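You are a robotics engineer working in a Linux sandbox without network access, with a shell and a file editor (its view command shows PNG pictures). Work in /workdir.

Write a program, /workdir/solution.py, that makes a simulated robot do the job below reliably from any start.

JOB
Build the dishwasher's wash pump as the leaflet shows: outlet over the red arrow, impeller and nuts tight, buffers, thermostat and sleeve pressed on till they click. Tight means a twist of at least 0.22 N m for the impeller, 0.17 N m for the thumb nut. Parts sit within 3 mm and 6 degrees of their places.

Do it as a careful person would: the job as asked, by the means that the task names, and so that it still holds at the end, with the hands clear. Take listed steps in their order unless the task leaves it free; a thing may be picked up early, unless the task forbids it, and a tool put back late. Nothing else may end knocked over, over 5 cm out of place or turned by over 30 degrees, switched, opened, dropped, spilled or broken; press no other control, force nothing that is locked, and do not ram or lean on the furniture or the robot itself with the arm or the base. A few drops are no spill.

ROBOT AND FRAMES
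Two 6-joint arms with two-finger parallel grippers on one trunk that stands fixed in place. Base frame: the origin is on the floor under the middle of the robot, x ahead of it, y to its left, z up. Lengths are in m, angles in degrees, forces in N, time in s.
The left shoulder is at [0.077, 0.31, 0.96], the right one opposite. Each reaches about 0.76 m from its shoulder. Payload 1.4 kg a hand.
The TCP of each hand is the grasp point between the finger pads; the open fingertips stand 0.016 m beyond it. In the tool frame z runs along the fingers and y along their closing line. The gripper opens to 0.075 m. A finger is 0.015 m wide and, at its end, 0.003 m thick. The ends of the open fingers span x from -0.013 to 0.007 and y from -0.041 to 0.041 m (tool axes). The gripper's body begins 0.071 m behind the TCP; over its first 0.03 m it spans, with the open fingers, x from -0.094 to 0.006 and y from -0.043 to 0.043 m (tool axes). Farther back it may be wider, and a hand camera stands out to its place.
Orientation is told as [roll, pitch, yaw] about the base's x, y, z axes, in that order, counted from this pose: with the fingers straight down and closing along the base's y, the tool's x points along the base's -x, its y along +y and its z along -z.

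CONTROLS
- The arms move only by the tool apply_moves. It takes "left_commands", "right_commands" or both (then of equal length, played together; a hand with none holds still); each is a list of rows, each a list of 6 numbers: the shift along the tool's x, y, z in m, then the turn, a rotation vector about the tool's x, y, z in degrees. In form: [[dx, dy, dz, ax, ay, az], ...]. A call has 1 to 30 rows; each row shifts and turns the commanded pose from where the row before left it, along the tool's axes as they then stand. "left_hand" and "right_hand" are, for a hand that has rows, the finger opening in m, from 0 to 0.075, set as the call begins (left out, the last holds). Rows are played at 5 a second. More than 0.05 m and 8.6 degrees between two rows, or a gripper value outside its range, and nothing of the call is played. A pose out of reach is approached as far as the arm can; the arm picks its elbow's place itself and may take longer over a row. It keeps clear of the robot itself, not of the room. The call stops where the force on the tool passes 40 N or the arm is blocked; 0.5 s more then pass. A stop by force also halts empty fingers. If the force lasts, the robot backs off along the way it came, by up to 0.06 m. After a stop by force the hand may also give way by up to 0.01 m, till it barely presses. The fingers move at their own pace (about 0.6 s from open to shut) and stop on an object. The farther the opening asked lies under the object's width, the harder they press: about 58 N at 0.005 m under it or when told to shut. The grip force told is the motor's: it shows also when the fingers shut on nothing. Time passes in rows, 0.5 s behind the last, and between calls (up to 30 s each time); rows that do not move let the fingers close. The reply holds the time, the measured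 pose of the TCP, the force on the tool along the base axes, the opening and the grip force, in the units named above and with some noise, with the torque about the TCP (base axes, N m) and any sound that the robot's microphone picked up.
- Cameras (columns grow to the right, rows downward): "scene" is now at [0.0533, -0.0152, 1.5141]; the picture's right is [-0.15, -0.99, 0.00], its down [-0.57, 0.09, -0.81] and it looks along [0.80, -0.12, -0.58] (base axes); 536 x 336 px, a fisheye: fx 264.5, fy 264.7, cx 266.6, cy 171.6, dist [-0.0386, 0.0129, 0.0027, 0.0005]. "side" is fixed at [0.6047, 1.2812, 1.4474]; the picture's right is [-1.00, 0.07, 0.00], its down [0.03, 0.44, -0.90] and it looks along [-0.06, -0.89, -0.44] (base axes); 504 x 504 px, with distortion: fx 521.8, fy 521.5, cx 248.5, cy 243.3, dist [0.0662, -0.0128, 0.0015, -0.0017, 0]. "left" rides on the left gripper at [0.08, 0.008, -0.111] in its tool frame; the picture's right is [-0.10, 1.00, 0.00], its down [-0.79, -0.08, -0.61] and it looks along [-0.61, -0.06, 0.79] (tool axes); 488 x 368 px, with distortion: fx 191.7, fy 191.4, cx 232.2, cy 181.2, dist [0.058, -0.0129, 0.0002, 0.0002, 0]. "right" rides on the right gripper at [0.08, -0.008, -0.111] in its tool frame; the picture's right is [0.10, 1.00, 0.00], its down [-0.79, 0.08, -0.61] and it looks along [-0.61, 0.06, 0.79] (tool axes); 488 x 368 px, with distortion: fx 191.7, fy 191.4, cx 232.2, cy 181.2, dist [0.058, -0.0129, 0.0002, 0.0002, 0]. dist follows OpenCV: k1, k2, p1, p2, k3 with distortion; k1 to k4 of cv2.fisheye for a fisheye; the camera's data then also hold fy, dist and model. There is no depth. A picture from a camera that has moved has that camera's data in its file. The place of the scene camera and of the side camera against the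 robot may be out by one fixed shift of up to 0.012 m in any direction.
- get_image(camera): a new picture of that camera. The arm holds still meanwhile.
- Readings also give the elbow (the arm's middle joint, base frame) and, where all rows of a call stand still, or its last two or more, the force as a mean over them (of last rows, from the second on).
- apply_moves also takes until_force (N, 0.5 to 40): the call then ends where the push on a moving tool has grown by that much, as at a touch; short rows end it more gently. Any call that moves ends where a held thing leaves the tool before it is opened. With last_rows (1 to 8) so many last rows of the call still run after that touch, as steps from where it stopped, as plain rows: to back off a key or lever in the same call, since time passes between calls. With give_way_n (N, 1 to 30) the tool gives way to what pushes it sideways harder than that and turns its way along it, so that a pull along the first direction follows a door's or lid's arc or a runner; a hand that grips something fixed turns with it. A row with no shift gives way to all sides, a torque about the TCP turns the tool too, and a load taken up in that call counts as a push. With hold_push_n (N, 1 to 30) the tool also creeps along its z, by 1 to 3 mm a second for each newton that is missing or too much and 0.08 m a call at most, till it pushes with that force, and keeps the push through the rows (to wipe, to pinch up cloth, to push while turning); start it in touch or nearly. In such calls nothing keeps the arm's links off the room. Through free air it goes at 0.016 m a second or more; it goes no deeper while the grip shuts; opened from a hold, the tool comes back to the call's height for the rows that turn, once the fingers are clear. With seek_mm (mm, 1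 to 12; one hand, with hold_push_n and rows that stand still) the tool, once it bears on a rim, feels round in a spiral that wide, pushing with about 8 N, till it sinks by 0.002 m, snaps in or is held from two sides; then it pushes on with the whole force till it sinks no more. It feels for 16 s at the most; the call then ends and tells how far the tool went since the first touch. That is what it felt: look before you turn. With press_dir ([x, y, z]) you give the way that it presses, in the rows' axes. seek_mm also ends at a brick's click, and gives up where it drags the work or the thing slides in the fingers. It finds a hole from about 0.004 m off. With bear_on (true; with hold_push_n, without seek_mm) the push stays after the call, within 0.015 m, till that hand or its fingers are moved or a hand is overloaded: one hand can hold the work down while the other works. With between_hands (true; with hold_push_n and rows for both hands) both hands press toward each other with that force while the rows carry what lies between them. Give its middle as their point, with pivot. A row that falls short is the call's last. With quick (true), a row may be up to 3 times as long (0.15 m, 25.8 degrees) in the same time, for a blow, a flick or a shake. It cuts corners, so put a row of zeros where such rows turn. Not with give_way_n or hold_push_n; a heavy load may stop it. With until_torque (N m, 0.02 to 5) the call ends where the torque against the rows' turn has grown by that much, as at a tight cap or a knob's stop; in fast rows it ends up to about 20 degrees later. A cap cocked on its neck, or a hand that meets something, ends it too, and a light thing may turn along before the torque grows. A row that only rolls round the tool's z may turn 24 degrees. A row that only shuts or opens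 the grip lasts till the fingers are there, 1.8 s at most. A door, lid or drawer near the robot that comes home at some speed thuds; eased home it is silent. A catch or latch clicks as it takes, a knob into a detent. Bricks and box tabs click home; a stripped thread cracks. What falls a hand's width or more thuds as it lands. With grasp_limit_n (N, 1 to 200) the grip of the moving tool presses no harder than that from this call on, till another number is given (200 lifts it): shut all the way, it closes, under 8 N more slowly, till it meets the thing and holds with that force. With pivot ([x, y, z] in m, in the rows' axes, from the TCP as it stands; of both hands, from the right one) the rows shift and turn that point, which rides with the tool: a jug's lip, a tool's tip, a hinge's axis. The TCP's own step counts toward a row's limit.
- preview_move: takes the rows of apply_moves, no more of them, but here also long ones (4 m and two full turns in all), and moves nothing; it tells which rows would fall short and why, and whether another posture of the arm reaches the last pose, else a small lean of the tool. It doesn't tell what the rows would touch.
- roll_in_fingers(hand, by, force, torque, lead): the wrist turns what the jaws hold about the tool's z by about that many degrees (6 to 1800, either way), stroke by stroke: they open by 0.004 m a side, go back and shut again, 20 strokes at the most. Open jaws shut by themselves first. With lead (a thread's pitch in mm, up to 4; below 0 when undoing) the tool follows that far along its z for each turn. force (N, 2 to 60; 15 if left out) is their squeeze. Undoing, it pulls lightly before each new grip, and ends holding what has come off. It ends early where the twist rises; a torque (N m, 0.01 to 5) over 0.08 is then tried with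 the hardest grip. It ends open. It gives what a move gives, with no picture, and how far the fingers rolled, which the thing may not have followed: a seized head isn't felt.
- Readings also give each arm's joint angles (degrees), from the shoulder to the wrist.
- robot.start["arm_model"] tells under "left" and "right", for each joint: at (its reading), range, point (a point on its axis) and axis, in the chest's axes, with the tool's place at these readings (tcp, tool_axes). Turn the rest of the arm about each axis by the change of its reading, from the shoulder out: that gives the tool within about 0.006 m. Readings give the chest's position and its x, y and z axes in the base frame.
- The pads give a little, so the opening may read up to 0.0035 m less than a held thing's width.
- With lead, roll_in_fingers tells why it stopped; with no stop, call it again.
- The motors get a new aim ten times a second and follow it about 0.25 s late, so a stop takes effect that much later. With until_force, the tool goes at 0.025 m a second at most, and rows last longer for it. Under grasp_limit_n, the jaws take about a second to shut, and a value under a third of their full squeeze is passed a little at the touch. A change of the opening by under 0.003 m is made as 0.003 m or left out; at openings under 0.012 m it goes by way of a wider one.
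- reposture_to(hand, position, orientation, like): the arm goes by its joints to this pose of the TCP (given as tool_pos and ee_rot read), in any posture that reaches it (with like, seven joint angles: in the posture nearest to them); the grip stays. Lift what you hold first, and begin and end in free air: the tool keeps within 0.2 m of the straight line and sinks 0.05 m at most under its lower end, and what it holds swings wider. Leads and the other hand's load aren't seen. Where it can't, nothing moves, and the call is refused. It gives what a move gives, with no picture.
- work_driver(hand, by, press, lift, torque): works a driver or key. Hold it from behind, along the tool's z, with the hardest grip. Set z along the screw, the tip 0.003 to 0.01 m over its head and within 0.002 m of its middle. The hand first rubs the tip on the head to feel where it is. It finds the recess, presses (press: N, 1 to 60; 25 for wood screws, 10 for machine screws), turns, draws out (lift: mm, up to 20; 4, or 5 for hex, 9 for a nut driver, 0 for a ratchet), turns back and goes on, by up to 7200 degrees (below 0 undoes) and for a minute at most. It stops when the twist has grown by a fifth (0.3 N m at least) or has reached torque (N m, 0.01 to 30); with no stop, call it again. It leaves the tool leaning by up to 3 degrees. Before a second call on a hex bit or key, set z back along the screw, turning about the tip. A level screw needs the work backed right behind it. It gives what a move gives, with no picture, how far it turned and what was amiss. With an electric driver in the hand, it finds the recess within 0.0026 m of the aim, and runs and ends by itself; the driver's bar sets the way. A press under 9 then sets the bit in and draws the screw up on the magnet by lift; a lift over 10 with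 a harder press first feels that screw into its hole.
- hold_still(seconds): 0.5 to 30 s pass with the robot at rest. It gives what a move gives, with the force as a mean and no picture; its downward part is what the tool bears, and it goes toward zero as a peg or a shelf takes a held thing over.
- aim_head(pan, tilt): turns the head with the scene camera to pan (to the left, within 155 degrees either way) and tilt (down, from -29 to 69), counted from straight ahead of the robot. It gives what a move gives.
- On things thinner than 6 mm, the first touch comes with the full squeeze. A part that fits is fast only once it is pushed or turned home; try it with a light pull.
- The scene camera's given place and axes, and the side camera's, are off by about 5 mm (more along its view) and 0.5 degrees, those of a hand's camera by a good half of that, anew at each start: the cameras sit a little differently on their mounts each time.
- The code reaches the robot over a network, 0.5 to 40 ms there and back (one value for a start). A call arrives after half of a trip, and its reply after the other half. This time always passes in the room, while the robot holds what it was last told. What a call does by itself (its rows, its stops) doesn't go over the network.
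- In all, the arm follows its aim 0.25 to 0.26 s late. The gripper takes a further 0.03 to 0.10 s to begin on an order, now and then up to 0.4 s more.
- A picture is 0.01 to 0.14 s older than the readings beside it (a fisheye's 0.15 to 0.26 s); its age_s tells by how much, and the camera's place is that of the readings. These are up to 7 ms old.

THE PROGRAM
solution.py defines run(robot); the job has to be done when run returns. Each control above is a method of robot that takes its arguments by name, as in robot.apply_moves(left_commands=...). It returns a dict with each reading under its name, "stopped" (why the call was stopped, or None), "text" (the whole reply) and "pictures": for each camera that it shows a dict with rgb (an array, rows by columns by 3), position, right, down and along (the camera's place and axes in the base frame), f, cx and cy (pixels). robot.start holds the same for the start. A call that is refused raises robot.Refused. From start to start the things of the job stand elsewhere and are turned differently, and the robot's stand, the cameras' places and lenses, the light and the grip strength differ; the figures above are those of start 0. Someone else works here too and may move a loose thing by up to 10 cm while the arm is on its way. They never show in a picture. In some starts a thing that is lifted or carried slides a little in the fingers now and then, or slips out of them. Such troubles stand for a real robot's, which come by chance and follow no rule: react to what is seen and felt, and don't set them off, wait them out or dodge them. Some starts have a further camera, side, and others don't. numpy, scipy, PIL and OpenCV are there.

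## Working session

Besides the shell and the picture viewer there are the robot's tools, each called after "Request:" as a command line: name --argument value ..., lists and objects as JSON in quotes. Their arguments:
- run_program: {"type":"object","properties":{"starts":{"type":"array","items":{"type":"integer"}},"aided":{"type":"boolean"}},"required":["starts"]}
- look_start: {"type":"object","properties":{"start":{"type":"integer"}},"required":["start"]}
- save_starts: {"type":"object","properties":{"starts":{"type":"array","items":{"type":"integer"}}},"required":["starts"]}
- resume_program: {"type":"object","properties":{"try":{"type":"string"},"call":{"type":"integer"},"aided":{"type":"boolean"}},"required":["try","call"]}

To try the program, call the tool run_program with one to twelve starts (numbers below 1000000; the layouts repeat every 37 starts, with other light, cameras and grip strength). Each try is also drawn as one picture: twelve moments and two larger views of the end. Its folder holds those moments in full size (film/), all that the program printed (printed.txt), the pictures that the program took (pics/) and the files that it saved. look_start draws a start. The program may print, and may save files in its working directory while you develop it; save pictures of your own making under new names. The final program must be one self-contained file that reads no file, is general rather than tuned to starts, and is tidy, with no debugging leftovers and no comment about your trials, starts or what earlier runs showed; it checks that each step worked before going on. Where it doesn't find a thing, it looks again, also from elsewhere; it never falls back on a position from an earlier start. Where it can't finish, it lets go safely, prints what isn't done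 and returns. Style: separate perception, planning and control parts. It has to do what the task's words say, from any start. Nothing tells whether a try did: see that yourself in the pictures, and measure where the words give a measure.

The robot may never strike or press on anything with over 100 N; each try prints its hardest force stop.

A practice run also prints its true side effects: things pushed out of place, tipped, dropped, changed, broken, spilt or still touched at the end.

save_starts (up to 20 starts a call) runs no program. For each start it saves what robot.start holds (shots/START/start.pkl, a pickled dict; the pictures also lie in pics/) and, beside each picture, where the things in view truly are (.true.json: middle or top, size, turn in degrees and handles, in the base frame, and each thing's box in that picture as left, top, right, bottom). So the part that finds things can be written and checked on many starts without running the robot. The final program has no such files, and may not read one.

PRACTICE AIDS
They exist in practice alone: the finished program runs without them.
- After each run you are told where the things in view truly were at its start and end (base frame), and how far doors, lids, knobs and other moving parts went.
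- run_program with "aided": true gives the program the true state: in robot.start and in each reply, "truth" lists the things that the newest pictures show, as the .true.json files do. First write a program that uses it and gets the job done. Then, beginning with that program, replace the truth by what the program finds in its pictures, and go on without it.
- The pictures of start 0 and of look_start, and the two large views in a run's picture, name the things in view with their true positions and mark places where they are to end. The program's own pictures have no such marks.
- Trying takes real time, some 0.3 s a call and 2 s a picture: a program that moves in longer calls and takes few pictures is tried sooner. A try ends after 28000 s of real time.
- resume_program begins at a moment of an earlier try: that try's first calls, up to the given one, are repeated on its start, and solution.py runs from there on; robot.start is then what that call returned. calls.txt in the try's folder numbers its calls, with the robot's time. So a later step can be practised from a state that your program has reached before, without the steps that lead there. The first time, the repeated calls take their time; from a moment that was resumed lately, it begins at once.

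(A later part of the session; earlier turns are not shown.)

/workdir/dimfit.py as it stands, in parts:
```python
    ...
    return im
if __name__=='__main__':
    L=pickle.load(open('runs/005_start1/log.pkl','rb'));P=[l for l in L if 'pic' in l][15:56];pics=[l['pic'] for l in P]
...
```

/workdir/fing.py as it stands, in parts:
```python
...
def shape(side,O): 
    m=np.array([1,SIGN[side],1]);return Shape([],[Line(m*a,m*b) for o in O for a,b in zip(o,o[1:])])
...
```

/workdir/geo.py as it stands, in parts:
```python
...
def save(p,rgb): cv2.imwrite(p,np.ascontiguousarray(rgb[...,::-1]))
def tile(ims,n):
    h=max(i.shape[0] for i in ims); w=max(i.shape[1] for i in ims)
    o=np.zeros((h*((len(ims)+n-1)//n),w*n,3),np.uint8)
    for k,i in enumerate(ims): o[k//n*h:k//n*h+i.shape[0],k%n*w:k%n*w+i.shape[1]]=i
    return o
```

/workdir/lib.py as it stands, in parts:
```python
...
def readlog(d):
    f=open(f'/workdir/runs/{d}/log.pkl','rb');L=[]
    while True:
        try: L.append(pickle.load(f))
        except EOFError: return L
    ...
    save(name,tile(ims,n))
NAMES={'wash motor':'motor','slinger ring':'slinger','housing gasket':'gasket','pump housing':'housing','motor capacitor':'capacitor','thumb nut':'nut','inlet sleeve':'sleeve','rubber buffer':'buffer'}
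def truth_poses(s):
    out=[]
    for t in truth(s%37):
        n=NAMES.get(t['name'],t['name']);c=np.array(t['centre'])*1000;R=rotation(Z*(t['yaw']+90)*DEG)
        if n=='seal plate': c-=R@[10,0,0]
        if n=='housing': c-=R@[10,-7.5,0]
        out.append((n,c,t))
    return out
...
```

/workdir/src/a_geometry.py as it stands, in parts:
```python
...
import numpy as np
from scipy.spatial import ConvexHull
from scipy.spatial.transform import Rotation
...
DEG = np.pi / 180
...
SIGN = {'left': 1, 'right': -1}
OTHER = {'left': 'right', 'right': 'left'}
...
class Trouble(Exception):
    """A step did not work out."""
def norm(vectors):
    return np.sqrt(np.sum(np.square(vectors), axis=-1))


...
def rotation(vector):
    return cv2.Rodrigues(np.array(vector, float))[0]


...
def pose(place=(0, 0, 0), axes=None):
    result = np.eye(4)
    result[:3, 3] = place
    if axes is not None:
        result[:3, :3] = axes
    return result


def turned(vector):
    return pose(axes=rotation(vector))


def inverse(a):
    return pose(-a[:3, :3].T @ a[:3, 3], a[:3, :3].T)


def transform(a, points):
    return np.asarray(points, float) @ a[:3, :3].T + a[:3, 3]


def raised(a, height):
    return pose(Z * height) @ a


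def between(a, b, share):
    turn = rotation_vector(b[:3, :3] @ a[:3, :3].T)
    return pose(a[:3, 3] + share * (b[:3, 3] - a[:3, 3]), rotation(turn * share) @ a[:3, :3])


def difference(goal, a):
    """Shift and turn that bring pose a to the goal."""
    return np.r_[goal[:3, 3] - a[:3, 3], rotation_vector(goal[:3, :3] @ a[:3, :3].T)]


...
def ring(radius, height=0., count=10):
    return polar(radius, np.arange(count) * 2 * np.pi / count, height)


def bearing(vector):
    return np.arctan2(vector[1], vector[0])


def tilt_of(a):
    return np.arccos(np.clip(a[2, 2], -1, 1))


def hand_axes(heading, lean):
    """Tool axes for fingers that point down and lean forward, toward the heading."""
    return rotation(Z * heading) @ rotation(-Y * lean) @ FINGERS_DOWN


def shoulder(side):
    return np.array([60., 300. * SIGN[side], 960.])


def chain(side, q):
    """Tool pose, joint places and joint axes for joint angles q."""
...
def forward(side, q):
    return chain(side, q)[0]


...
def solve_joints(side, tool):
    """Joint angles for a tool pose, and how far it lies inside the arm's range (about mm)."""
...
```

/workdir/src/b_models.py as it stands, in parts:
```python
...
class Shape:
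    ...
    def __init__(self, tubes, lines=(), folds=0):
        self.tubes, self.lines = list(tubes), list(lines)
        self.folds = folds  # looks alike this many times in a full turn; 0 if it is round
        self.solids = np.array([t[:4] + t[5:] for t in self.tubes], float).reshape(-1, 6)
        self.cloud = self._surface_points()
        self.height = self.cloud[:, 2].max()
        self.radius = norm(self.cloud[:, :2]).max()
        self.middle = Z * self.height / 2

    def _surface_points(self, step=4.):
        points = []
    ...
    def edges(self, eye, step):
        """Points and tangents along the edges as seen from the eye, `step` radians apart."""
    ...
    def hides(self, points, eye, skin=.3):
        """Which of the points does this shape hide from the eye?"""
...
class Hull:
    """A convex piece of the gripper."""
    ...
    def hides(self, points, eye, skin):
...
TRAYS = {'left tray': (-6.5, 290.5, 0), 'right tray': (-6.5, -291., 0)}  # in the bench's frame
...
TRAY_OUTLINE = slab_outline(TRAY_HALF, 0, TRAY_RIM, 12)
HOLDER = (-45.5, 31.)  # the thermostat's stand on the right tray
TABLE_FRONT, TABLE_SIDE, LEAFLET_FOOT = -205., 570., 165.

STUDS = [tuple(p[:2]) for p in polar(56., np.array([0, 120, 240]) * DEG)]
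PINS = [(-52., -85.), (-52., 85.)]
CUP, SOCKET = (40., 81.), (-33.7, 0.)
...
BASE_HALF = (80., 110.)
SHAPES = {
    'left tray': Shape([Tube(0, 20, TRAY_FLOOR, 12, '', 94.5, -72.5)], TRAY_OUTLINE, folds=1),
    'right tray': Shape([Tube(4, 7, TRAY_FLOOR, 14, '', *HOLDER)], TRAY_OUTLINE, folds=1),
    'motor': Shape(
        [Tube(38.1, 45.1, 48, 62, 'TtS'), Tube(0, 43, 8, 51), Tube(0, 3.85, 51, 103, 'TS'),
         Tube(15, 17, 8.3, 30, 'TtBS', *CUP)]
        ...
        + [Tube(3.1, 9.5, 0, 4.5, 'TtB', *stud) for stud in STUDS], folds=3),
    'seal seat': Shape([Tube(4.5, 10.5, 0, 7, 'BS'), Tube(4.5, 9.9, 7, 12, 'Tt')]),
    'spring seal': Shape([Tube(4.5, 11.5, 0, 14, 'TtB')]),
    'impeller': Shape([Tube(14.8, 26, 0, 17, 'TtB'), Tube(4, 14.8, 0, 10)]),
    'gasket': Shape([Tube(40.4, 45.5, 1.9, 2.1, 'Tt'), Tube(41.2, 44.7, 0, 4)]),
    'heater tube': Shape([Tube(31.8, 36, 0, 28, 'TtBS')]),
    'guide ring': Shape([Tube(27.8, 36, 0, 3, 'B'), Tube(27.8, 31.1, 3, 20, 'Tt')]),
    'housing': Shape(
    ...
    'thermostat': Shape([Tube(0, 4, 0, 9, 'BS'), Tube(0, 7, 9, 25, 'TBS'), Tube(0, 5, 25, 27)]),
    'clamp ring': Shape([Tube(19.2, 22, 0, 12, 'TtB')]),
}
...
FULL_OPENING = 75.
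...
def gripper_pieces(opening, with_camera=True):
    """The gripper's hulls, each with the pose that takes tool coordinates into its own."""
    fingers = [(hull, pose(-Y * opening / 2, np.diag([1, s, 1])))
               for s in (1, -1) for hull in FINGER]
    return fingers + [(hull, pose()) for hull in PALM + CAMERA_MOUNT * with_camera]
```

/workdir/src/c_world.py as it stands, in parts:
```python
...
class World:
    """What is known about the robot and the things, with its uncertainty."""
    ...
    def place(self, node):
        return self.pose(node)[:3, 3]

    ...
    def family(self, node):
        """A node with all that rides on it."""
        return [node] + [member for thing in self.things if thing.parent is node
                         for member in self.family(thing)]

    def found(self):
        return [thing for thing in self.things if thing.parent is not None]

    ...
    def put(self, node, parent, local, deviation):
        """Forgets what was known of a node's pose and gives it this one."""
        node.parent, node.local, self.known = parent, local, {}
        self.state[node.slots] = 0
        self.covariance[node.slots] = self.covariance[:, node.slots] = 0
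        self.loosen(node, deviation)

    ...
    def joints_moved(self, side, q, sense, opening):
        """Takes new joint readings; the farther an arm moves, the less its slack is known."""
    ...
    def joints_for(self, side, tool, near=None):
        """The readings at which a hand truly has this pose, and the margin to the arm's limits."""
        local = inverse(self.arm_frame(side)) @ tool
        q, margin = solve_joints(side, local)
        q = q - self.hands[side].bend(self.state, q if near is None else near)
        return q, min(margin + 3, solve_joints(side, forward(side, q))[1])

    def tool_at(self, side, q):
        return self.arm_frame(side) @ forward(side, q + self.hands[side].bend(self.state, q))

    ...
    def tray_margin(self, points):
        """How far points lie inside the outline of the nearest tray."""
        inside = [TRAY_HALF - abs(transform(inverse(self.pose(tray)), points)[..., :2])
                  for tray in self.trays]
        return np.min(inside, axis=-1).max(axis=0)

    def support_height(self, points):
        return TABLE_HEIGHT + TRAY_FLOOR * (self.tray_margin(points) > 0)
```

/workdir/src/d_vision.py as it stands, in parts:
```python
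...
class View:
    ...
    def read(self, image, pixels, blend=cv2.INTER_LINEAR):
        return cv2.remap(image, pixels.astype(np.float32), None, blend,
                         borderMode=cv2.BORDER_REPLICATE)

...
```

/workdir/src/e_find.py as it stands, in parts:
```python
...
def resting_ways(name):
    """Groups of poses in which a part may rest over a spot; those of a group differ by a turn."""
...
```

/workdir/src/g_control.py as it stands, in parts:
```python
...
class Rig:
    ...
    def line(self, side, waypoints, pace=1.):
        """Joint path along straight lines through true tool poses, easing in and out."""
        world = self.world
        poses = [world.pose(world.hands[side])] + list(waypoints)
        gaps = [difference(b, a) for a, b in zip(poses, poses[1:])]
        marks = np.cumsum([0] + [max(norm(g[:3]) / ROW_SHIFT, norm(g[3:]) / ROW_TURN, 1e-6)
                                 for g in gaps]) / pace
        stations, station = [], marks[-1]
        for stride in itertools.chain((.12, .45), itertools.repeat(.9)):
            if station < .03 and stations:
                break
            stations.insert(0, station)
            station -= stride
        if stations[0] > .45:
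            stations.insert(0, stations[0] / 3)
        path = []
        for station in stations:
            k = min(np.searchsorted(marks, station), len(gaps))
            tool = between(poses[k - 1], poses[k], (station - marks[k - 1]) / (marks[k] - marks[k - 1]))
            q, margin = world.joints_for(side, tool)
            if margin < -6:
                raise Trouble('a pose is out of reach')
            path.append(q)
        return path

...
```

View /workdir/v/a.png

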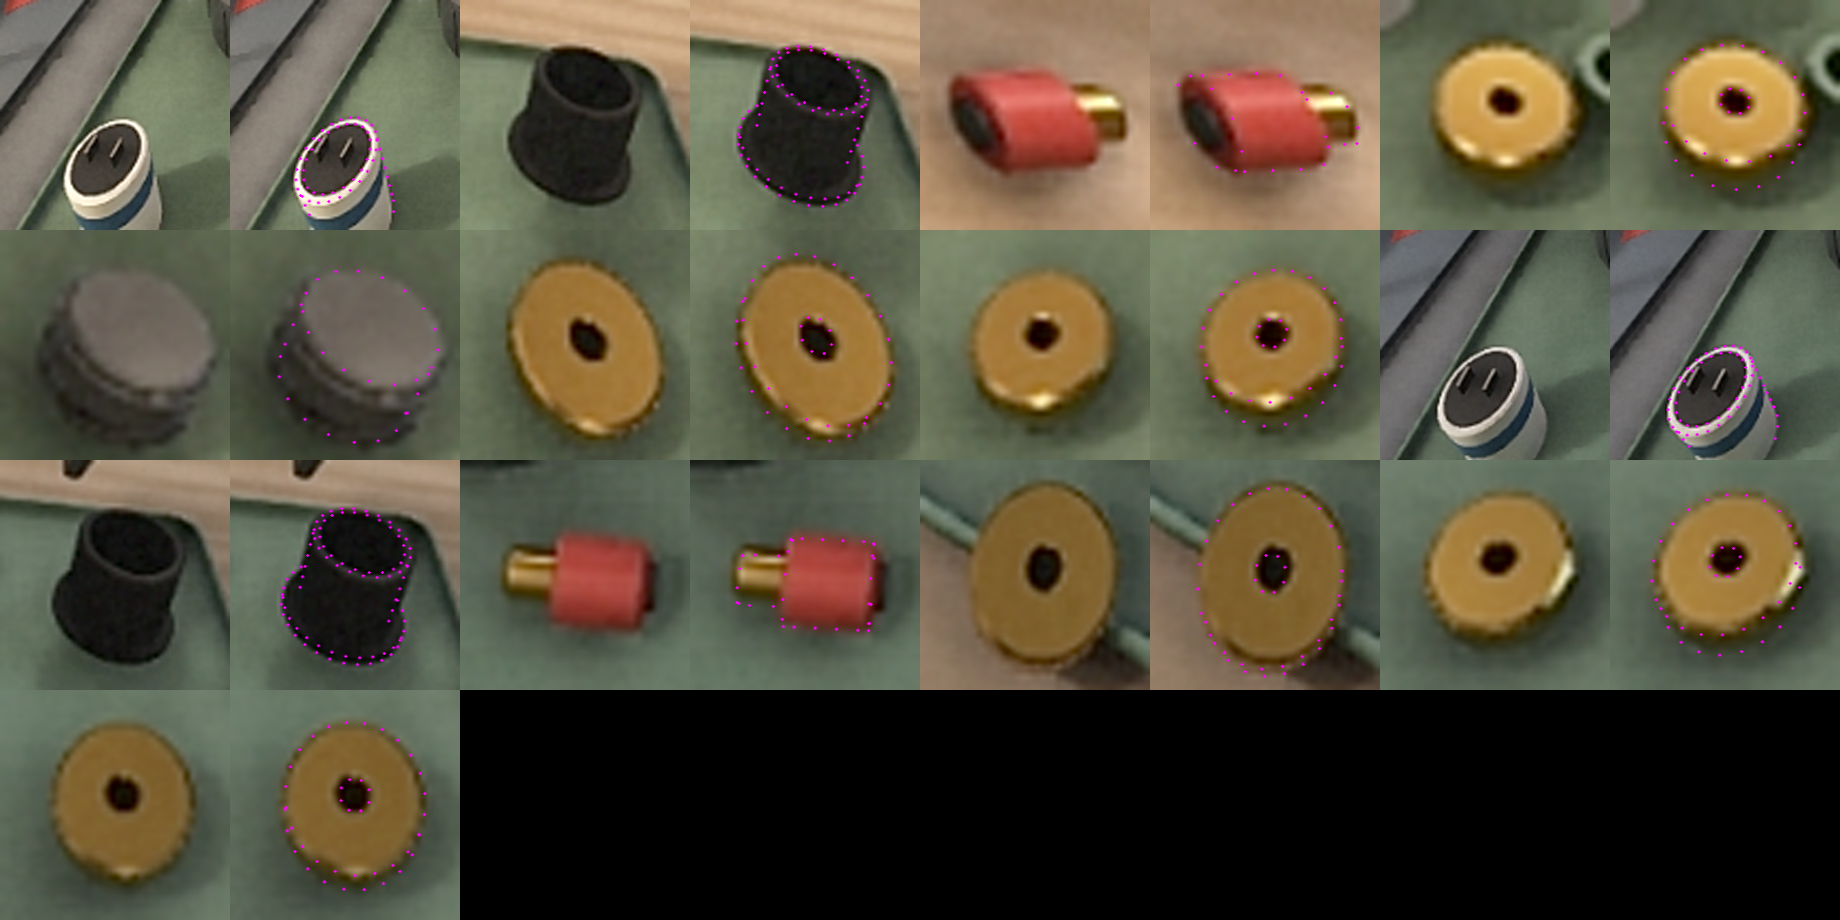

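```bash
cd /workdir; export OMP_NUM_THREADS=1 OPENBLAS_NUM_THREADS=1
cat > src/f_plan.py <<'E'
# =============================================================================================
# Planning: grips, viewpoints and routes that the arms can reach without touching anything
# =============================================================================================

PINCH = np.array([2., 0, 16.5])  # the point between the fingertips that is set on a part's axis
# How a part is held: its width, the fingertips' height on it, the squeeze (N), and how far to
# the side of its axis the fingers close.
Hold = namedtuple('Hold', 'width tip squeeze aside', defaults=(0.,))
HOLDS = {
    'motor': Hold(7.7, 62, 50), 'buffer': Hold(21, 4, 40), 'capacitor': Hold(28, 34, 25),
    'slinger': Hold(15.4, 3, 15), 'seal plate': Hold(29.6, 5.3, 40), 'seal seat': Hold(20, 6.8, 25),
    'spring seal': Hold(23, 4, 20), 'impeller': Hold(52, 4, 25), 'gasket': Hold(4.5, -.8, 10, 43),
    'heater tube': Hold(72, 17, 30), 'guide ring': Hold(70, 5, 20), 'housing': Hold(28.8, 55, 50),
    'nut': Hold(25, 5, 25), 'sleeve': Hold(34, 6, 10), 'thermostat': Hold(14, 19, 35),
    'clamp ring': Hold(44, 2.5, 15),
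}
LEANS = np.array([15, 8, 22, 29, 36, 42]) * DEG
HEADINGS = np.arange(0, 360, 15) * DEG
LEAST_GAP, LEAST_MARGIN, TRAVEL_GAP, ARM_GAP = 2., 4., 14., 15.
HOVER = 45.  # height from which a hand comes straight down on its work
ROW_SHIFT, ROW_TURN = 46., 8.2 * DEG
TRUNK = np.array([(-10, 0, z, 125) for z in range(700, 1200, 60)], float)

# Where a part is to go: its pose on a base, the heights above that at which it is threaded onto
# or into something, and how far the hand must be free to turn it there.
Seat = namedtuple('Seat', 'base local gates twist', defaults=((), 0.))
Plan = namedtuple('Plan', 'score side grip seat')


def opening_for(name, gap):
    return min(HOLDS[name].width + 2 * gap, FULL_OPENING)


def grip_on(name, heading, lean, aside=0.):
    """A tool pose in the frame of an upright part."""
    tips = pose(Z * (HOLDS[name].tip + 4.5 * abs(np.sin(lean))), hand_axes(heading, lean))
    return tips @ pose(Y * aside - PINCH)


def grips_on(name, there):
    """Tool poses in the frame of a part that rests at this pose. Grips under one key differ
    only by a turn that leaves the part looking the same."""
    hold, folds = HOLDS[name], SHAPES[name].folds
    if tilt_of(there) > 60 * DEG:
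        middle = pose(transform(there, Z * hold.tip) - 5.2 * Z)
        for way, lean in itertools.product((1, -1), range(-30, 45, 10)):
            tips = middle @ pose(axes=hand_axes(bearing(way * there[:3, 2]), lean * DEG))
            yield (way, lean), inverse(there) @ raised(tips, 5 * abs(np.sin(lean * DEG))) @ pose(-PINCH)
        return
    for heading, lean, aside in itertools.product(HEADINGS, LEANS, {hold.aside, -hold.aside}):
        kind = round(heading / DEG) % (360 // folds) if folds else 0
        yield (kind, lean, aside), grip_on(name, heading, lean, aside)


def stations(length):
    """Shares of a way that is `length` rows long, with short steps at both ends."""
    result, left = [], length
    for stride in itertools.chain((.12, .45), itertools.repeat(.9)):
        if result and left < .03:
            break
        result.insert(0, left)
        left -= stride
    return np.array([result[0] / 3] * bool(result[0] > .45) + result) / length


def rows_between(a, b):
    gap = difference(b, a)
    return max(norm(gap[:3]) / ROW_SHIFT, norm(gap[3:]) / ROW_TURN, 1e-6)


def arm_balls(side, q, opening):
    """Balls (x, y, z, radius) that enclose an arm."""
    tool, places, _ = chain(side, q)
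    links = np.r_[np.linspace(places[1], places[2], 5), np.linspace(places[2], places[3], 7),
                  places[4:5]]
    hand = np.array([(-44, 0, -120, 42), (88, 0, -117, 30), (40, 0, -120, 24)] + [
        (x, way * y, z, r) for way in (1, -1) for x, y, z, r in (
            (-18, 30, -68, 34), (-68, 30, -64, 36), (-18, opening / 2 + 4, -28, 26),
            (-3, opening / 2, 4, 14))])
    return np.r_[np.c_[links, np.full(len(links), 44.)], np.c_[transform(tool, hand[:, :3]), hand[:, 3]]]


def gap_between(balls, others):
    return np.min(norm(balls[:, None, :3] - others[:, :3]) - balls[:, 3:] - others[:, 3])


class Obstacles:
    """The things on the bench as a cloud of points, with the table and the leaflet."""

    def __init__(self, world, ignore=()):
        self.world = world
        self.points = np.concatenate([np.empty((0, 3))] + [
            transform(world.pose(thing), thing.shape.cloud) for thing in world.found()
            if thing not in ignore and not isinstance(thing.parent, Hand)])

    def gap(self, tool, pieces, fingertips=0.):
        """The least distance from hulls that ride with the tool to anything. The fingertips may
        come nearer to the table by the given length."""
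        world = self.world
        corners = np.concatenate([transform(tool @ inverse(shift), hull.corners)
                                  for hull, shift in pieces])
        above = corners[:, 2] - world.support_height(corners)
        above[norm(transform(inverse(tool), corners)[:, ::2] - PINCH[::2]) < 12] += fingertips
        x, y, z = transform(inverse(world.pose(world.bench)), corners).T
        leaflet = np.max([LEAFLET_FOOT + .15 * z - x, abs(y) - LEAFLET_SIDE, z - LEAFLET_TOP], axis=0)
        near = np.all((self.points > corners.min(axis=0) - 35)
                      & (self.points < corners.max(axis=0) + 35), axis=1)
        return min(above.min(), leaflet.min(), 35, cloud_gap(self.points[near], tool, pieces))


def cloud_gap(points, tool, pieces):
    local = transform(inverse(tool), points)
    return min(hull.distance(transform(shift, local)).min(initial=99) for hull, shift in pieces)


class Planner:
    """Chooses how to do each move; it moves nothing."""

    def __init__(self, world):
        self.world = world

    def load(self, side):
        """Hulls of the hand as it is now, with what it holds."""
        hand = self.world.hands[side]
        return gripper_pieces(hand.opening) + [
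            (thing.shape.hull, inverse(thing.local)) for thing in self.world.family(hand)[1:]]

    def margin(self, side, tools):
        """How far the poses lie within the arm's reach and clear of the trunk."""
        least = np.inf
        for tool in tools:
            q, margin = self.world.joints_for(side, tool)
            least = min(least, margin)
            if least < LEAST_MARGIN:
                break
            least = min(least, gap_between(arm_balls(side, q, 50)[12:], TRUNK))
        return least

    def pose_score(self, side, name, grip, there, obstacles, rise, gap):
        """How good it is to hold a part that is at this pose; None if it can't be done."""
        tool = there @ grip
        margin = self.margin(side, [tool, raised(tool, rise)])
        if margin < LEAST_MARGIN:
            return None
        pieces = gripper_pieces(opening_for(name, gap))
        room = min(obstacles.gap(tool, pieces, 8), obstacles.gap(raised(tool, 20), pieces),
                   cloud_gap(SHAPES[name].cloud, grip, pieces) + 4)
        if room < LEAST_GAP:
            return None
        return 3 * np.log(min(room, 10)) + 1.5 * np.log(min(margin, 25))

    def placing(self, side, name, grip, seat, obstacles):
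        """The best of a seat's equivalent turns for a part held with this grip."""
        folds, best = SHAPES[name].folds, (None, None)
        if seat.base is self.world.bench or not folds:
            turns = HEADINGS
        else:
            turns = np.arange(folds) * 2 * np.pi / folds
        above, rise = self.world.pose(seat.base), max(seat.gates, default=0) + HOVER / 2
        for turn in turns:
            local = seat.local @ turned(Z * turn) if tilt_of(seat.local) < .1 else seat.local
            scores = []
            for twist in np.linspace(0, seat.twist, 1 + int(abs(seat.twist) / .5)):
                there = above @ local @ turned(Z * twist)
                scores.append(self.pose_score(side, name, grip, there, obstacles, rise, 3))
                if scores[-1] is None:
                    break
            if scores[-1] is not None:
                tool = above @ local @ grip
                score = min(scores) - .8 * abs(self.world.joints_for(side, tool)[0][4:]).sum()
                if best[0] is None or score > best[0]:
                    best = score, seat._replace(local=local)
            if tilt_of(seat.local) > .1:
                break
        return best

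    def transfer(self, thing, there, seat, sides=SIGN):
        """The best way for one hand to bring a part from this pose to a seat, or None."""
        obstacles, plans = Obstacles(self.world, [thing]), []
        for side in sides:
            picks = {}
            for key, grip in grips_on(thing.name, there):
                score = self.pose_score(side, thing.name, grip, there, obstacles, HOVER, 6)
                if score is not None:
                    score -= .8 * abs(self.world.joints_for(side, there @ grip)[0][4:]).sum()
                    score -= 7 * abs(np.arccos(-(there @ grip)[2, 2]) - LEANS[0])
                    if key not in picks or score > picks[key][0]:
                        picks[key] = score, grip
            for score, grip in picks.values():
                there_score, chosen = self.placing(side, thing.name, grip, seat, obstacles)
                if chosen:
                    plans.append(Plan(score + there_score, side, grip, chosen))
        return max(plans, key=lambda plan: plan.score, default=None)

    def free_places(self, thing, towards):
        """Clear, level places on the bench for a part, those nearest to a point first."""
        world = self.world
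        grid = np.stack(np.meshgrid(np.arange(TABLE_FRONT, LEAFLET_FOOT, 10.),
                                    np.arange(-450, 451, 10.), 0), -1).reshape(-1, 3)
        grid = grid[grid[:, 0] > TABLE_FRONT + thing.shape.radius + 12]
        spots, radius = transform(world.pose(world.bench), grid), thing.shape.radius
        spots[:, 2] = world.support_height(spots)
        others = Obstacles(world, [thing] + world.trays).points[:, :2]
        room = cKDTree(others).query(spots[:, :2])[0] - radius
        off_motor = np.max(abs(transform(inverse(world.pose(world.motor)), spots)[:, :2]) - BASE_HALF, axis=1)
        free = (room > 12) & (off_motor > radius + 12) & (abs(world.tray_margin(spots)) > radius + 14)
        spots, cost = spots[free], (norm((spots - towards)[:, :2]) - 3 * np.minimum(room, 40))[free]
        while len(spots):
            best = spots[cost.argmin()]
            yield best
            apart = norm(spots - best) > 45
            spots, cost = spots[apart], cost[apart]

    def detour(self, thing, seat):
        """A move to a free place from which the part can go on to its seat, or None."""
        world, there = self.world, self.world.pose(thing)
        ways = resting_ways(thing.name)
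        rests = ways[0][::3] if tilt_of(there) > 60 * DEG else ways[-1][:1]
        for towards in ((330, 0, 0), (380, 260, 0), (380, -260, 0)):
            for spot in itertools.islice(self.free_places(thing, towards), 4):
                for rest in rests:
                    local = inverse(world.pose(world.bench)) @ pose(spot) @ rest
                    if tilt_of(there) > 60 * DEG:
                        spin = np.arctan2(there[2, 1], there[2, 0]) - np.arctan2(local[2, 1], local[2, 0])
                        local = local @ turned(-Z * spin)
                    plan = self.transfer(thing, there, Seat(world.bench, local))
                    if plan and self.transfer(thing, world.pose(world.bench) @ plan.seat.local, seat):
                        return plan
        return None

    def straight(self, side, start, goal, pace=1.):
        """Joint path along a straight line between two true tool poses."""
        solved = [self.world.joints_for(side, between(start, goal, share))
                  for share in stations(rows_between(start, goal) / pace)]
        if min(margin for _, margin in solved) < -6:
            raise Trouble('a pose is out of reach')
        return [q for q, _ in solved]

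    def swing(self, side, start, goal):
        """Joint path on which all joints turn in step."""
        tools = [forward(side, q) for q in np.linspace(start, goal, 7)]
        length = 6 * max(rows_between(a, b) for a, b in zip(tools, tools[1:]))
        return [start + share * (goal - start) for share in stations(length)]

    def arms_gap(self, side, q):
        other = self.world.hands[OTHER[side]]
        return gap_between(arm_balls(side, q, self.world.hands[side].opening),
                           arm_balls(other.side, other.q, other.opening))

    def route(self, side, goal):
        """Joint path up, across and down to a tool pose, as low as is safe; None if none is."""
        world, hand = self.world, self.world.hands[side]
        start, pieces, obstacles = world.pose(hand), self.load(side), Obstacles(world)
        need = min(TRAVEL_GAP, obstacles.gap(goal, pieces) - 1)
        apart = min(ARM_GAP, self.arms_gap(side, hand.q) - 1)
        lowest = min(start[2, 3], goal[2, 3])
        for level in lowest + np.r_[0:301:25]:
            ends = [raised(end, max(level - end[2, 3], 0)) for end in (start, goal)]
            (first, one), (last, two) = (world.joints_for(side, end) for end in ends)
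            if min(one, two) < -4:
                continue
            across = np.linspace(first, last, int(2.5 * rows_between(*ends)) + 2)
            if all(obstacles.gap(world.tool_at(side, q), pieces) > need for q in across):
                up = self.straight(side, start, ends[0]) if ends[0][2, 3] > start[2, 3] else []
                down = self.straight(side, ends[1], goal) if ends[1][2, 3] > goal[2, 3] else []
                path = up + self.swing(side, first, last) + down
                if all(self.arms_gap(side, q) > apart for q in path):
                    return path
        return None

    def aimed(self, side, target, distance, heading, lean, ahead=14 * DEG, aside=0., roll=0.):
        """The tool pose in which the hand's camera has the target at the given angles from z."""
        axes = hand_axes(heading, lean) @ rotation(Z * roll)
        sight = axes @ rotation(X * aside) @ rotation(-Y * ahead) @ Z
        return pose(target - distance * sight - axes @ self.world.cameras[side].local[:3, 3], axes)

    def viewpoint(self, side, target, distance, turn=0.):
        """A pose from which a hand's camera looks at the target as steeply as it can."""
        obstacles, pieces = Obstacles(self.world), self.load(side)
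        heading = .6 * bearing(target - shoulder(side)) + turn
        for farther, lean in itertools.product((0, 50, 100), np.arange(0, 65, 5) * DEG):
            tool = self.aimed(side, target, distance + farther, heading, lean)
            if self.margin(side, [tool]) > 8 and obstacles.gap(tool, pieces) > 25:
                return tool
        return None

    def lookout(self, side, thing, tools):
        """A pose from which one hand watches what the other holds; `tools` are the poses that
        the other hand takes in its work, the most delicate one first."""
        world, worker = self.world, self.world.hands[OTHER[side]]
        joints = [world.joints_for(worker.side, tool)[0] for tool in tools]
        balls = np.concatenate([arm_balls(worker.side, q, worker.opening + 10) for q in joints])
        there = tools[0] @ inverse(world.pose(worker)) @ world.pose(thing)
        target = there[:3, 3]
        own_sight = target - transform(tools[0], world.cameras[worker.side].local[:3, 3])
        radial, now = bearing(target - shoulder(side)), world.pose(world.hands[side])
        choices = [(now, 1.15)] + [
            (self.aimed(side, target, distance, radial + turn * DEG, lean * DEG, 8 * DEG,
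                        aside * DEG, roll * DEG), 1.)
            for distance, turn, lean, (aside, roll) in itertools.product(
                (175, 210, 250, 310), range(-75, 76, 25), (25, 42, 58),
                ((0, 0), (30, 0), (-30, 0), (0, 60), (0, -60)))]
        ranked = []
        for tool, bonus in choices:
            q, margin = world.joints_for(side, tool)
            if margin > 6 and gap_between(arm_balls(side, q, FULL_OPENING), np.r_[balls, TRUNK[:1]]) > ARM_GAP + 8:
                sight = target - transform(tool, world.cameras[side].local[:3, 3])
                crossing = norm(np.cross(sight, own_sight)) / norm(sight) / norm(own_sight)
                ranked.append((bonus * crossing * 200 / norm(sight), tool))
        obstacles, pieces, best = Obstacles(world), gripper_pieces(FULL_OPENING), (.15, None)
        for score, tool in sorted(ranked, key=lambda r: -r[0]):
            if score > best[0] and self.margin(side, [tool]) > 6 and obstacles.gap(tool, pieces) > 20:
                camera = tool @ world.cameras[side].local
                shown = self.share_shown(thing.shape, there, camera, [
                    (tools[0], gripper_pieces(worker.opening)), (tool, gripper_pieces(FULL_OPENING, False))])
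                best = max(best, (score * shown, tool), key=lambda r: r[0])
        return best[1]

    @staticmethod
    def share_shown(shape, there, camera, grippers):
        """How much of a part's edges a camera would see past the grippers."""
        eye = transform(inverse(there), camera[:3, 3])
        points = shape.edges(eye, .02)[0]
        points = transform(there, points[~shape.hides(points, eye)])
        seen = transform(inverse(camera), points)
        shown = np.all(abs(seen[:, :2]) < seen[:, 2:] * (1.05, .82), axis=1)
        for tool, pieces in grippers:
            for hull, shift in pieces:
                local = shift @ inverse(tool)
                shown &= ~hull.hides(transform(local, points), transform(local, camera[:3, 3]), .8)
        return shown.mean()


E
python - <<'E'
p='src/a_geometry.py';s=open(p).read()
s=s.replace("from scipy.spatial import ConvexHull","from scipy.spatial import ConvexHull, cKDTree")
open(p,'w').write(s)
p='src/b_models.py';s=open(p).read()
s=s.replace("        self.middle = Z * self.height / 2\n","        self.middle = Z * self.height / 2\n        self.hull = Hull(np.r_[ring(self.radius, 0, 12), ring(self.radius, self.height, 12)])\n")
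s=s.replace("TABLE_FRONT, TABLE_SIDE, LEAFLET_FOOT = -205., 570., 165.","TABLE_FRONT, TABLE_SIDE = -205., 570.\nLEAFLET_FOOT, LEAFLET_SIDE, LEAFLET_TOP = 165., 340., 280.")
open(p,'w').write(s)
E
cat > pl1.py <<'E'
from lib import *
def virtual(m,shift):
    w=World(start(0));
    for s in SIGN: w.joints_moved(s,solve_joints(s,pose((250,600*SIGN[s],1000),hand_axes(40*DEG*SIGN[s],15*DEG)))[0],np.zeros(6),75)
    w.put(w.bench,None,pose((*m,740)),np.zeros(6))
    for t in w.trays: w.put(t,w.bench,pose(TRAYS[t.name]),np.zeros(6))
    w.put(w.motor,w.bench,pose((*shift,0)),np.zeros(6))
    N={'buffer':[(-50,-310),(-125,-390)],'capacitor':[(-52,-202)],'slinger':[(-125,380)],'seal plate':[(68,345)],'seal seat':[(-125,330)],'spring seal':[(-125,278)],'impeller':[(-112,210)],'gasket':[(88,218)],'heater tube':[(-47,360)],'guide ring':[(-32,255)],'housing':[(68,-240.5)],'nut':[(-125,-220),(-125,-270),(-96,-485)],'sleeve':[(98,-378)],'thermostat':[(-22,-254)],'clamp ring':[(18,-375)]}
    for t in w.parts:
        w.put(t,w.bench,pose((*N[t.name].pop(),4))@(resting_ways(t.name)[0][2 if t.name=='thermostat' else 0]),np.zeros(6))
    return w
S=[('buffer',(*PINS[0],8.3),(12.4,),0),('buffer',(*PINS[1],8.3),(12.4,),0),('capacitor',(*CUP,8.3),(22,),0),('slinger',(0,0,52),(51,),0),('seal plate',(0,0,62),(66,),0),('seal seat',(0,0,66.5),(36,),0),('spring seal',(0,0,78.5),(25,),0),('impeller',(0,0,92),(11,),-90),('gasket',(0,0,76.5),(30,),0),('heater tube',(0,0,66.5),(40,),0),('guide ring',(0,0,94.5),(15,),0),('housing',(0,0,70.5),(45,),0)]+[('nut',(*p,118),(10,),-90) for p in STUDS]+[('thermostat',(*SOCKET,123.6),(9,),0),('sleeve',(0,0,118),(27,),0),('clamp ring',(0,0,122),(36,),0)]
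if __name__=='__main__':
  for m,sh in eval(sys.argv[1]):
    w=virtual(m,sh);P=Planner(w);out=[];t0=time.time()
    for n,p,g,tw in S:
        t=[t for t in w.parts if t.name==n and t.parent is w.bench][0];seat=Seat(w.motor,pose(p),g,tw*DEG)
        pl=P.transfer(t,w.pose(t),seat);txt=n[:6]+':'
        if not pl:
            d=P.detour(t,seat)
            if d:
                w.put(t,w.bench,d.seat.local,np.zeros(6));pl=P.transfer(t,w.pose(t),seat);txt+=f'via({d.side[0]},{w.place(t)[0]:.0f},{w.place(t)[1]:.0f})'
        if pl:
            T=w.pose(w.motor)@pl.seat.local@pl.grip;txt+=f'{pl.side[0]} s{pl.score:.0f} l{np.arccos(-T[2,2])/DEG:.0f} h{bearing(T[:3,1])/DEG-90:.0f}'
        else: txt+='NONE'
        out.append(txt);w.put(t,w.motor,pose(p),np.zeros(6))
    print(m,sh,round(time.time()-t0),' | '.join(out),flush=True)
E
python pl1.py "[((420,20),(0,0)),((470,20),(-90,-20))]" & python pl1.py "[((570,120),(-115,-45)),((570,-80),(-115,45))]"; wait
```

```text
(570, 120) (-115, -45) 42 buffer:r s19 l36 h60 | buffer:r s16 l42 h15 | capaci:l s19 l36 h-30 | slinge:l s18 l15 h-45 | seal p:l s16 l36 h0 | seal s:NONE | spring:l s21 l15 h-30 | impell:l s22 l15 h0 | gasket:NONE | heater:l s18 l15 h-30 | guide :l s19 l15 h-30 | housin:r s19 l36 h15 | nut:via(r,505,-90)l s17 l36 h-0 | nut:l s18 l36 h-15 | nut:r s19 l22 h75 | thermo:via(r,418,-80)r s18 l80 h45 | sleeve:r s17 l36 h15 | clamp :r s16 l36 h30
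(570, -80) (-115, 45) 33 buffer:r s19 l36 h60 | buffer:r s20 l8 h-255 | capaci:r s21 l29 h45 | slinge:l s18 l22 h-45 | seal p:l s17 l29 h0 | seal s:NONE | spring:l s20 l22 h-45 | impell:l s20 l29 h-0 | gasket:NONE | heater:l s17 l22 h-45 | guide :l s18 l22 h-30 | housin:r s19 l29 h0 | nut:r s18 l29 h75 | nut:r s20 l15 h60 | nut:r s20 l15 h60 | thermo:via(r,418,120)l s19 l80 h-45 | sleeve:r s16 l42 h0 | clamp :r s18 l22 h0
(420, 20) (0, 0) 82 buffer:r s18 l36 h60 | buffer:r s19 l8 h-210 | capaci:r s21 l29 h45 | slinge:l s19 l15 h-45 | seal p:l s19 l15 h0 | seal s:NONE | spring:l s21 l15 h-45 | impell:l s22 l15 h-15 | gasket:NONE | heater:l s18 l15 h-45 | guide :l s20 l15 h-45 | housin:r s21 l22 h15 | nut:r s18 l29 h75 | nut:r s19 l22 h75 | nut:r s20 l15 h60 | thermo:r s20 l80 h75 | sleeve:r s19 l15 h45 | clamp :r s18 l15 h45
(470, 20) (-90, -20) 88 buffer:r s19 l36 h60 | buffer:r s21 l8 h75 | capaci:r s21 l22 h45 | slinge:l s19 l15 h-45 | seal p:l s19 l15 h0 | seal s:NONE | spring:l s21 l15 h-45 | impell:l s22 l15 h-30 | gasket:NONE | heater:l s18 l15 h-45 | guide :l s20 l15 h-45 | housin:r s22 l15 h30 | nut:r s20 l15 h75 | nut:r s21 l15 h60 | nut:r s21 l15 h60 | thermo:r s19 l80 h15 | sleeve:r s20 l15 h45 | clamp :r s19 l15 h45
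```

```bash
cd /workdir; ls src; grep -n "fingertips" src/f_plan.py; python - <<'E'
from lib import *
L=readlog('008_start15')
for n,kw,r in L[3:6]: print(n,[k for k in r]);
print(L[3][2]['text'][:900])
E
ls v | head -50
```

```text
a_geometry.py
b_models.py
c_world.py
d_vision.py
dev.py
e_find.py
f_plan.py
g_control.py
xlib.py
5:PINCH = np.array([2., 0, 16.5])  # the point between the fingertips that is set on a part's axis
6:# How a part is held: its width, the fingertips' height on it, the squeeze (N), and how far to
96:    def gap(self, tool, pieces, fingertips=0.):
97:        """The least distance from hulls that ride with the tool to anything. The fingertips may
103:        above[norm(transform(inverse(tool), corners)[:, ::2] - PINCH[::2]) < 12] += fingertips
apply_moves ['stopped', 'text', 'clock', 'left_tool_pos', 'left_ee_rot', 'left_ft_force', 'left_torque', 'left_grip_width', 'left_finger_force', 'left_joint angles', 'left_elbow', 'right_tool_pos', 'right_ee_rot', 'right_ft_force', 'right_torque', 'right_grip_width', 'right_finger_force', 'right_joint angles', 'right_elbow', "left joints allow a turn about the tool's z of", "right joints allow a turn about the tool's z of", 'chest position', 'chest axes', 'head pan, tilt', 'pictures']
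aim_head ['stopped', 'text', 'clock', 'left_tool_pos', 'left_ee_rot', 'left_ft_force', 'left_torque', 'left_grip_width', 'left_finger_force', 'left_joint angles', 'left_elbow', 'right_tool_pos', 'right_ee_rot', 'right_ft_force', 'right_torque', 'right_grip_width', 'right_finger_force', 'right_joint angles', 'right_elbow', 'chest position', 'chest axes', 'head pan, tilt', 'pictures']
hold_still ['stopped', 'text', 'clock', 'left_tool_pos', 'left_ee_rot', 'left_ft_force', 'left_mean force', 'left_torque', 'left_grip_width', 'left_finger_force', 'left_joint angles', 'left_elbow', 'right_tool_pos', 'right_ee_rot', 'right_ft_force', 'right_mean force', 'right_torque', 'right_grip_width', 'right_finger_force', 'right_joint angles', 'right_elbow', 'chest position', 'chest axes', 'head pan, tilt', 'pictures']
clock: 3.6
left_tool_pos: [0.2507, 0.6018, 1.0027]
left_ee_rot: [0.2, -15.7, 40.2]
left_ft_force: [-1.4, -3.9, -1.9]
left_torque: [-0.03, 0.03, 0.0]
left_grip_width: 0.0749
left_finger_force: 0.1
left_joint angles: [-57.7, 14.2, 0.0, 82.6, 68.1, 85.5, -16.9]
left_elbow: [0.105, 0.372, 1.2159]
right_tool_pos: [0.251, -0.6027, 1.0053]
right_ee_rot: [-0.4, -16.3, -40.0]
right_ft_force: [-0.9, 1.5, -0.3]
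right_torque: [0.02, 0.06, 0.01]
right_grip_width: 0.0749
right_finger_force: 0.0
right_joint angles: [-57.8, 13.8, 0.0, 82.6, 67.9, 85.4, -17.1]
right_elbow: [0.1039, -0.3699, 1.216]
left joints allow a turn about the tool's z of: [100.0, -140.0]
right joints allow a turn about the tool's z of: [140.0, -100.0]
chest position: [0.0, 0.0, 0.96]
chest axes: [[1.0, 0.0, 0.0], [0.0, 1.0, 0.0], [0.0, 0.0, 1.0]]
head pan, tilt: [-9.0, 42.6]
a.png
a0.png
a1.png
b.png
left.png
right.png
```

```bash
cd /workdir; ls runs; ls runs/00[1-4]*/pics | head -40
```

```text
003_start1
004_start1
005_start1
006_start1
007_start2
007_start3
008_start11
008_start15
008_start20
008_start22
008_start29
008_start31
008_start33
008_start8
runs/003_start1/pics:
000_left.json
000_left.png
000_right.json
000_right.png
000_scene.json
000_scene.png
000_side.json
000_side.png
002_right.json
002_right.png

runs/004_start1/pics:
000_left.json
000_left.png
000_right.json
000_right.png
000_scene.json
000_scene.png
000_side.json
000_side.png
002_right.json
002_right.png
005_right.json
005_right.png
007_right.json
007_right.png
010_right.json
010_right.png
012_right.json
012_right.png
014_right.json
014_right.png
016_right.json
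016_right.png
020_right.json
020_right.png
022_right.json
022_right.png
024_right.json
```

```bash
cd /workdir; python - <<'E'
from lib import *
ims=[]
for f in sorted(glob.glob('runs/005_start1/pics/*_left.png')+glob.glob('runs/005_start1/pics/*_right.png')+glob.glob('runs/004_start1/pics/*_right.png')):
    im=cv2.imread(f)[::-1,::-1,::-1];g=im.astype(int);m=((g.min(2)>150)&(g[...,0]-g[...,2]<50)).mean();ims.append((m,f,im))
ims.sort(key=lambda x:-x[0]);print([(round(m,2),f) for m,f,_ in ims[:6]])
save('v/a.png',tile([cv2.resize(np.ascontiguousarray(i[2]),None,fx=1.6,fy=1.6,interpolation=cv2.INTER_CUBIC) for i in ims[:4]],2))
E
```

```text
[(np.float64(0.25), 'runs/004_start1/pics/016_right.png'), (np.float64(0.25), 'runs/004_start1/pics/010_right.png'), (np.float64(0.25), 'runs/004_start1/pics/007_right.png'), (np.float64(0.25), 'runs/004_start1/pics/014_right.png'), (np.float64(0.23), 'runs/004_start1/pics/005_right.png'), (np.float64(0.21), 'runs/004_start1/pics/030_right.png')]
```

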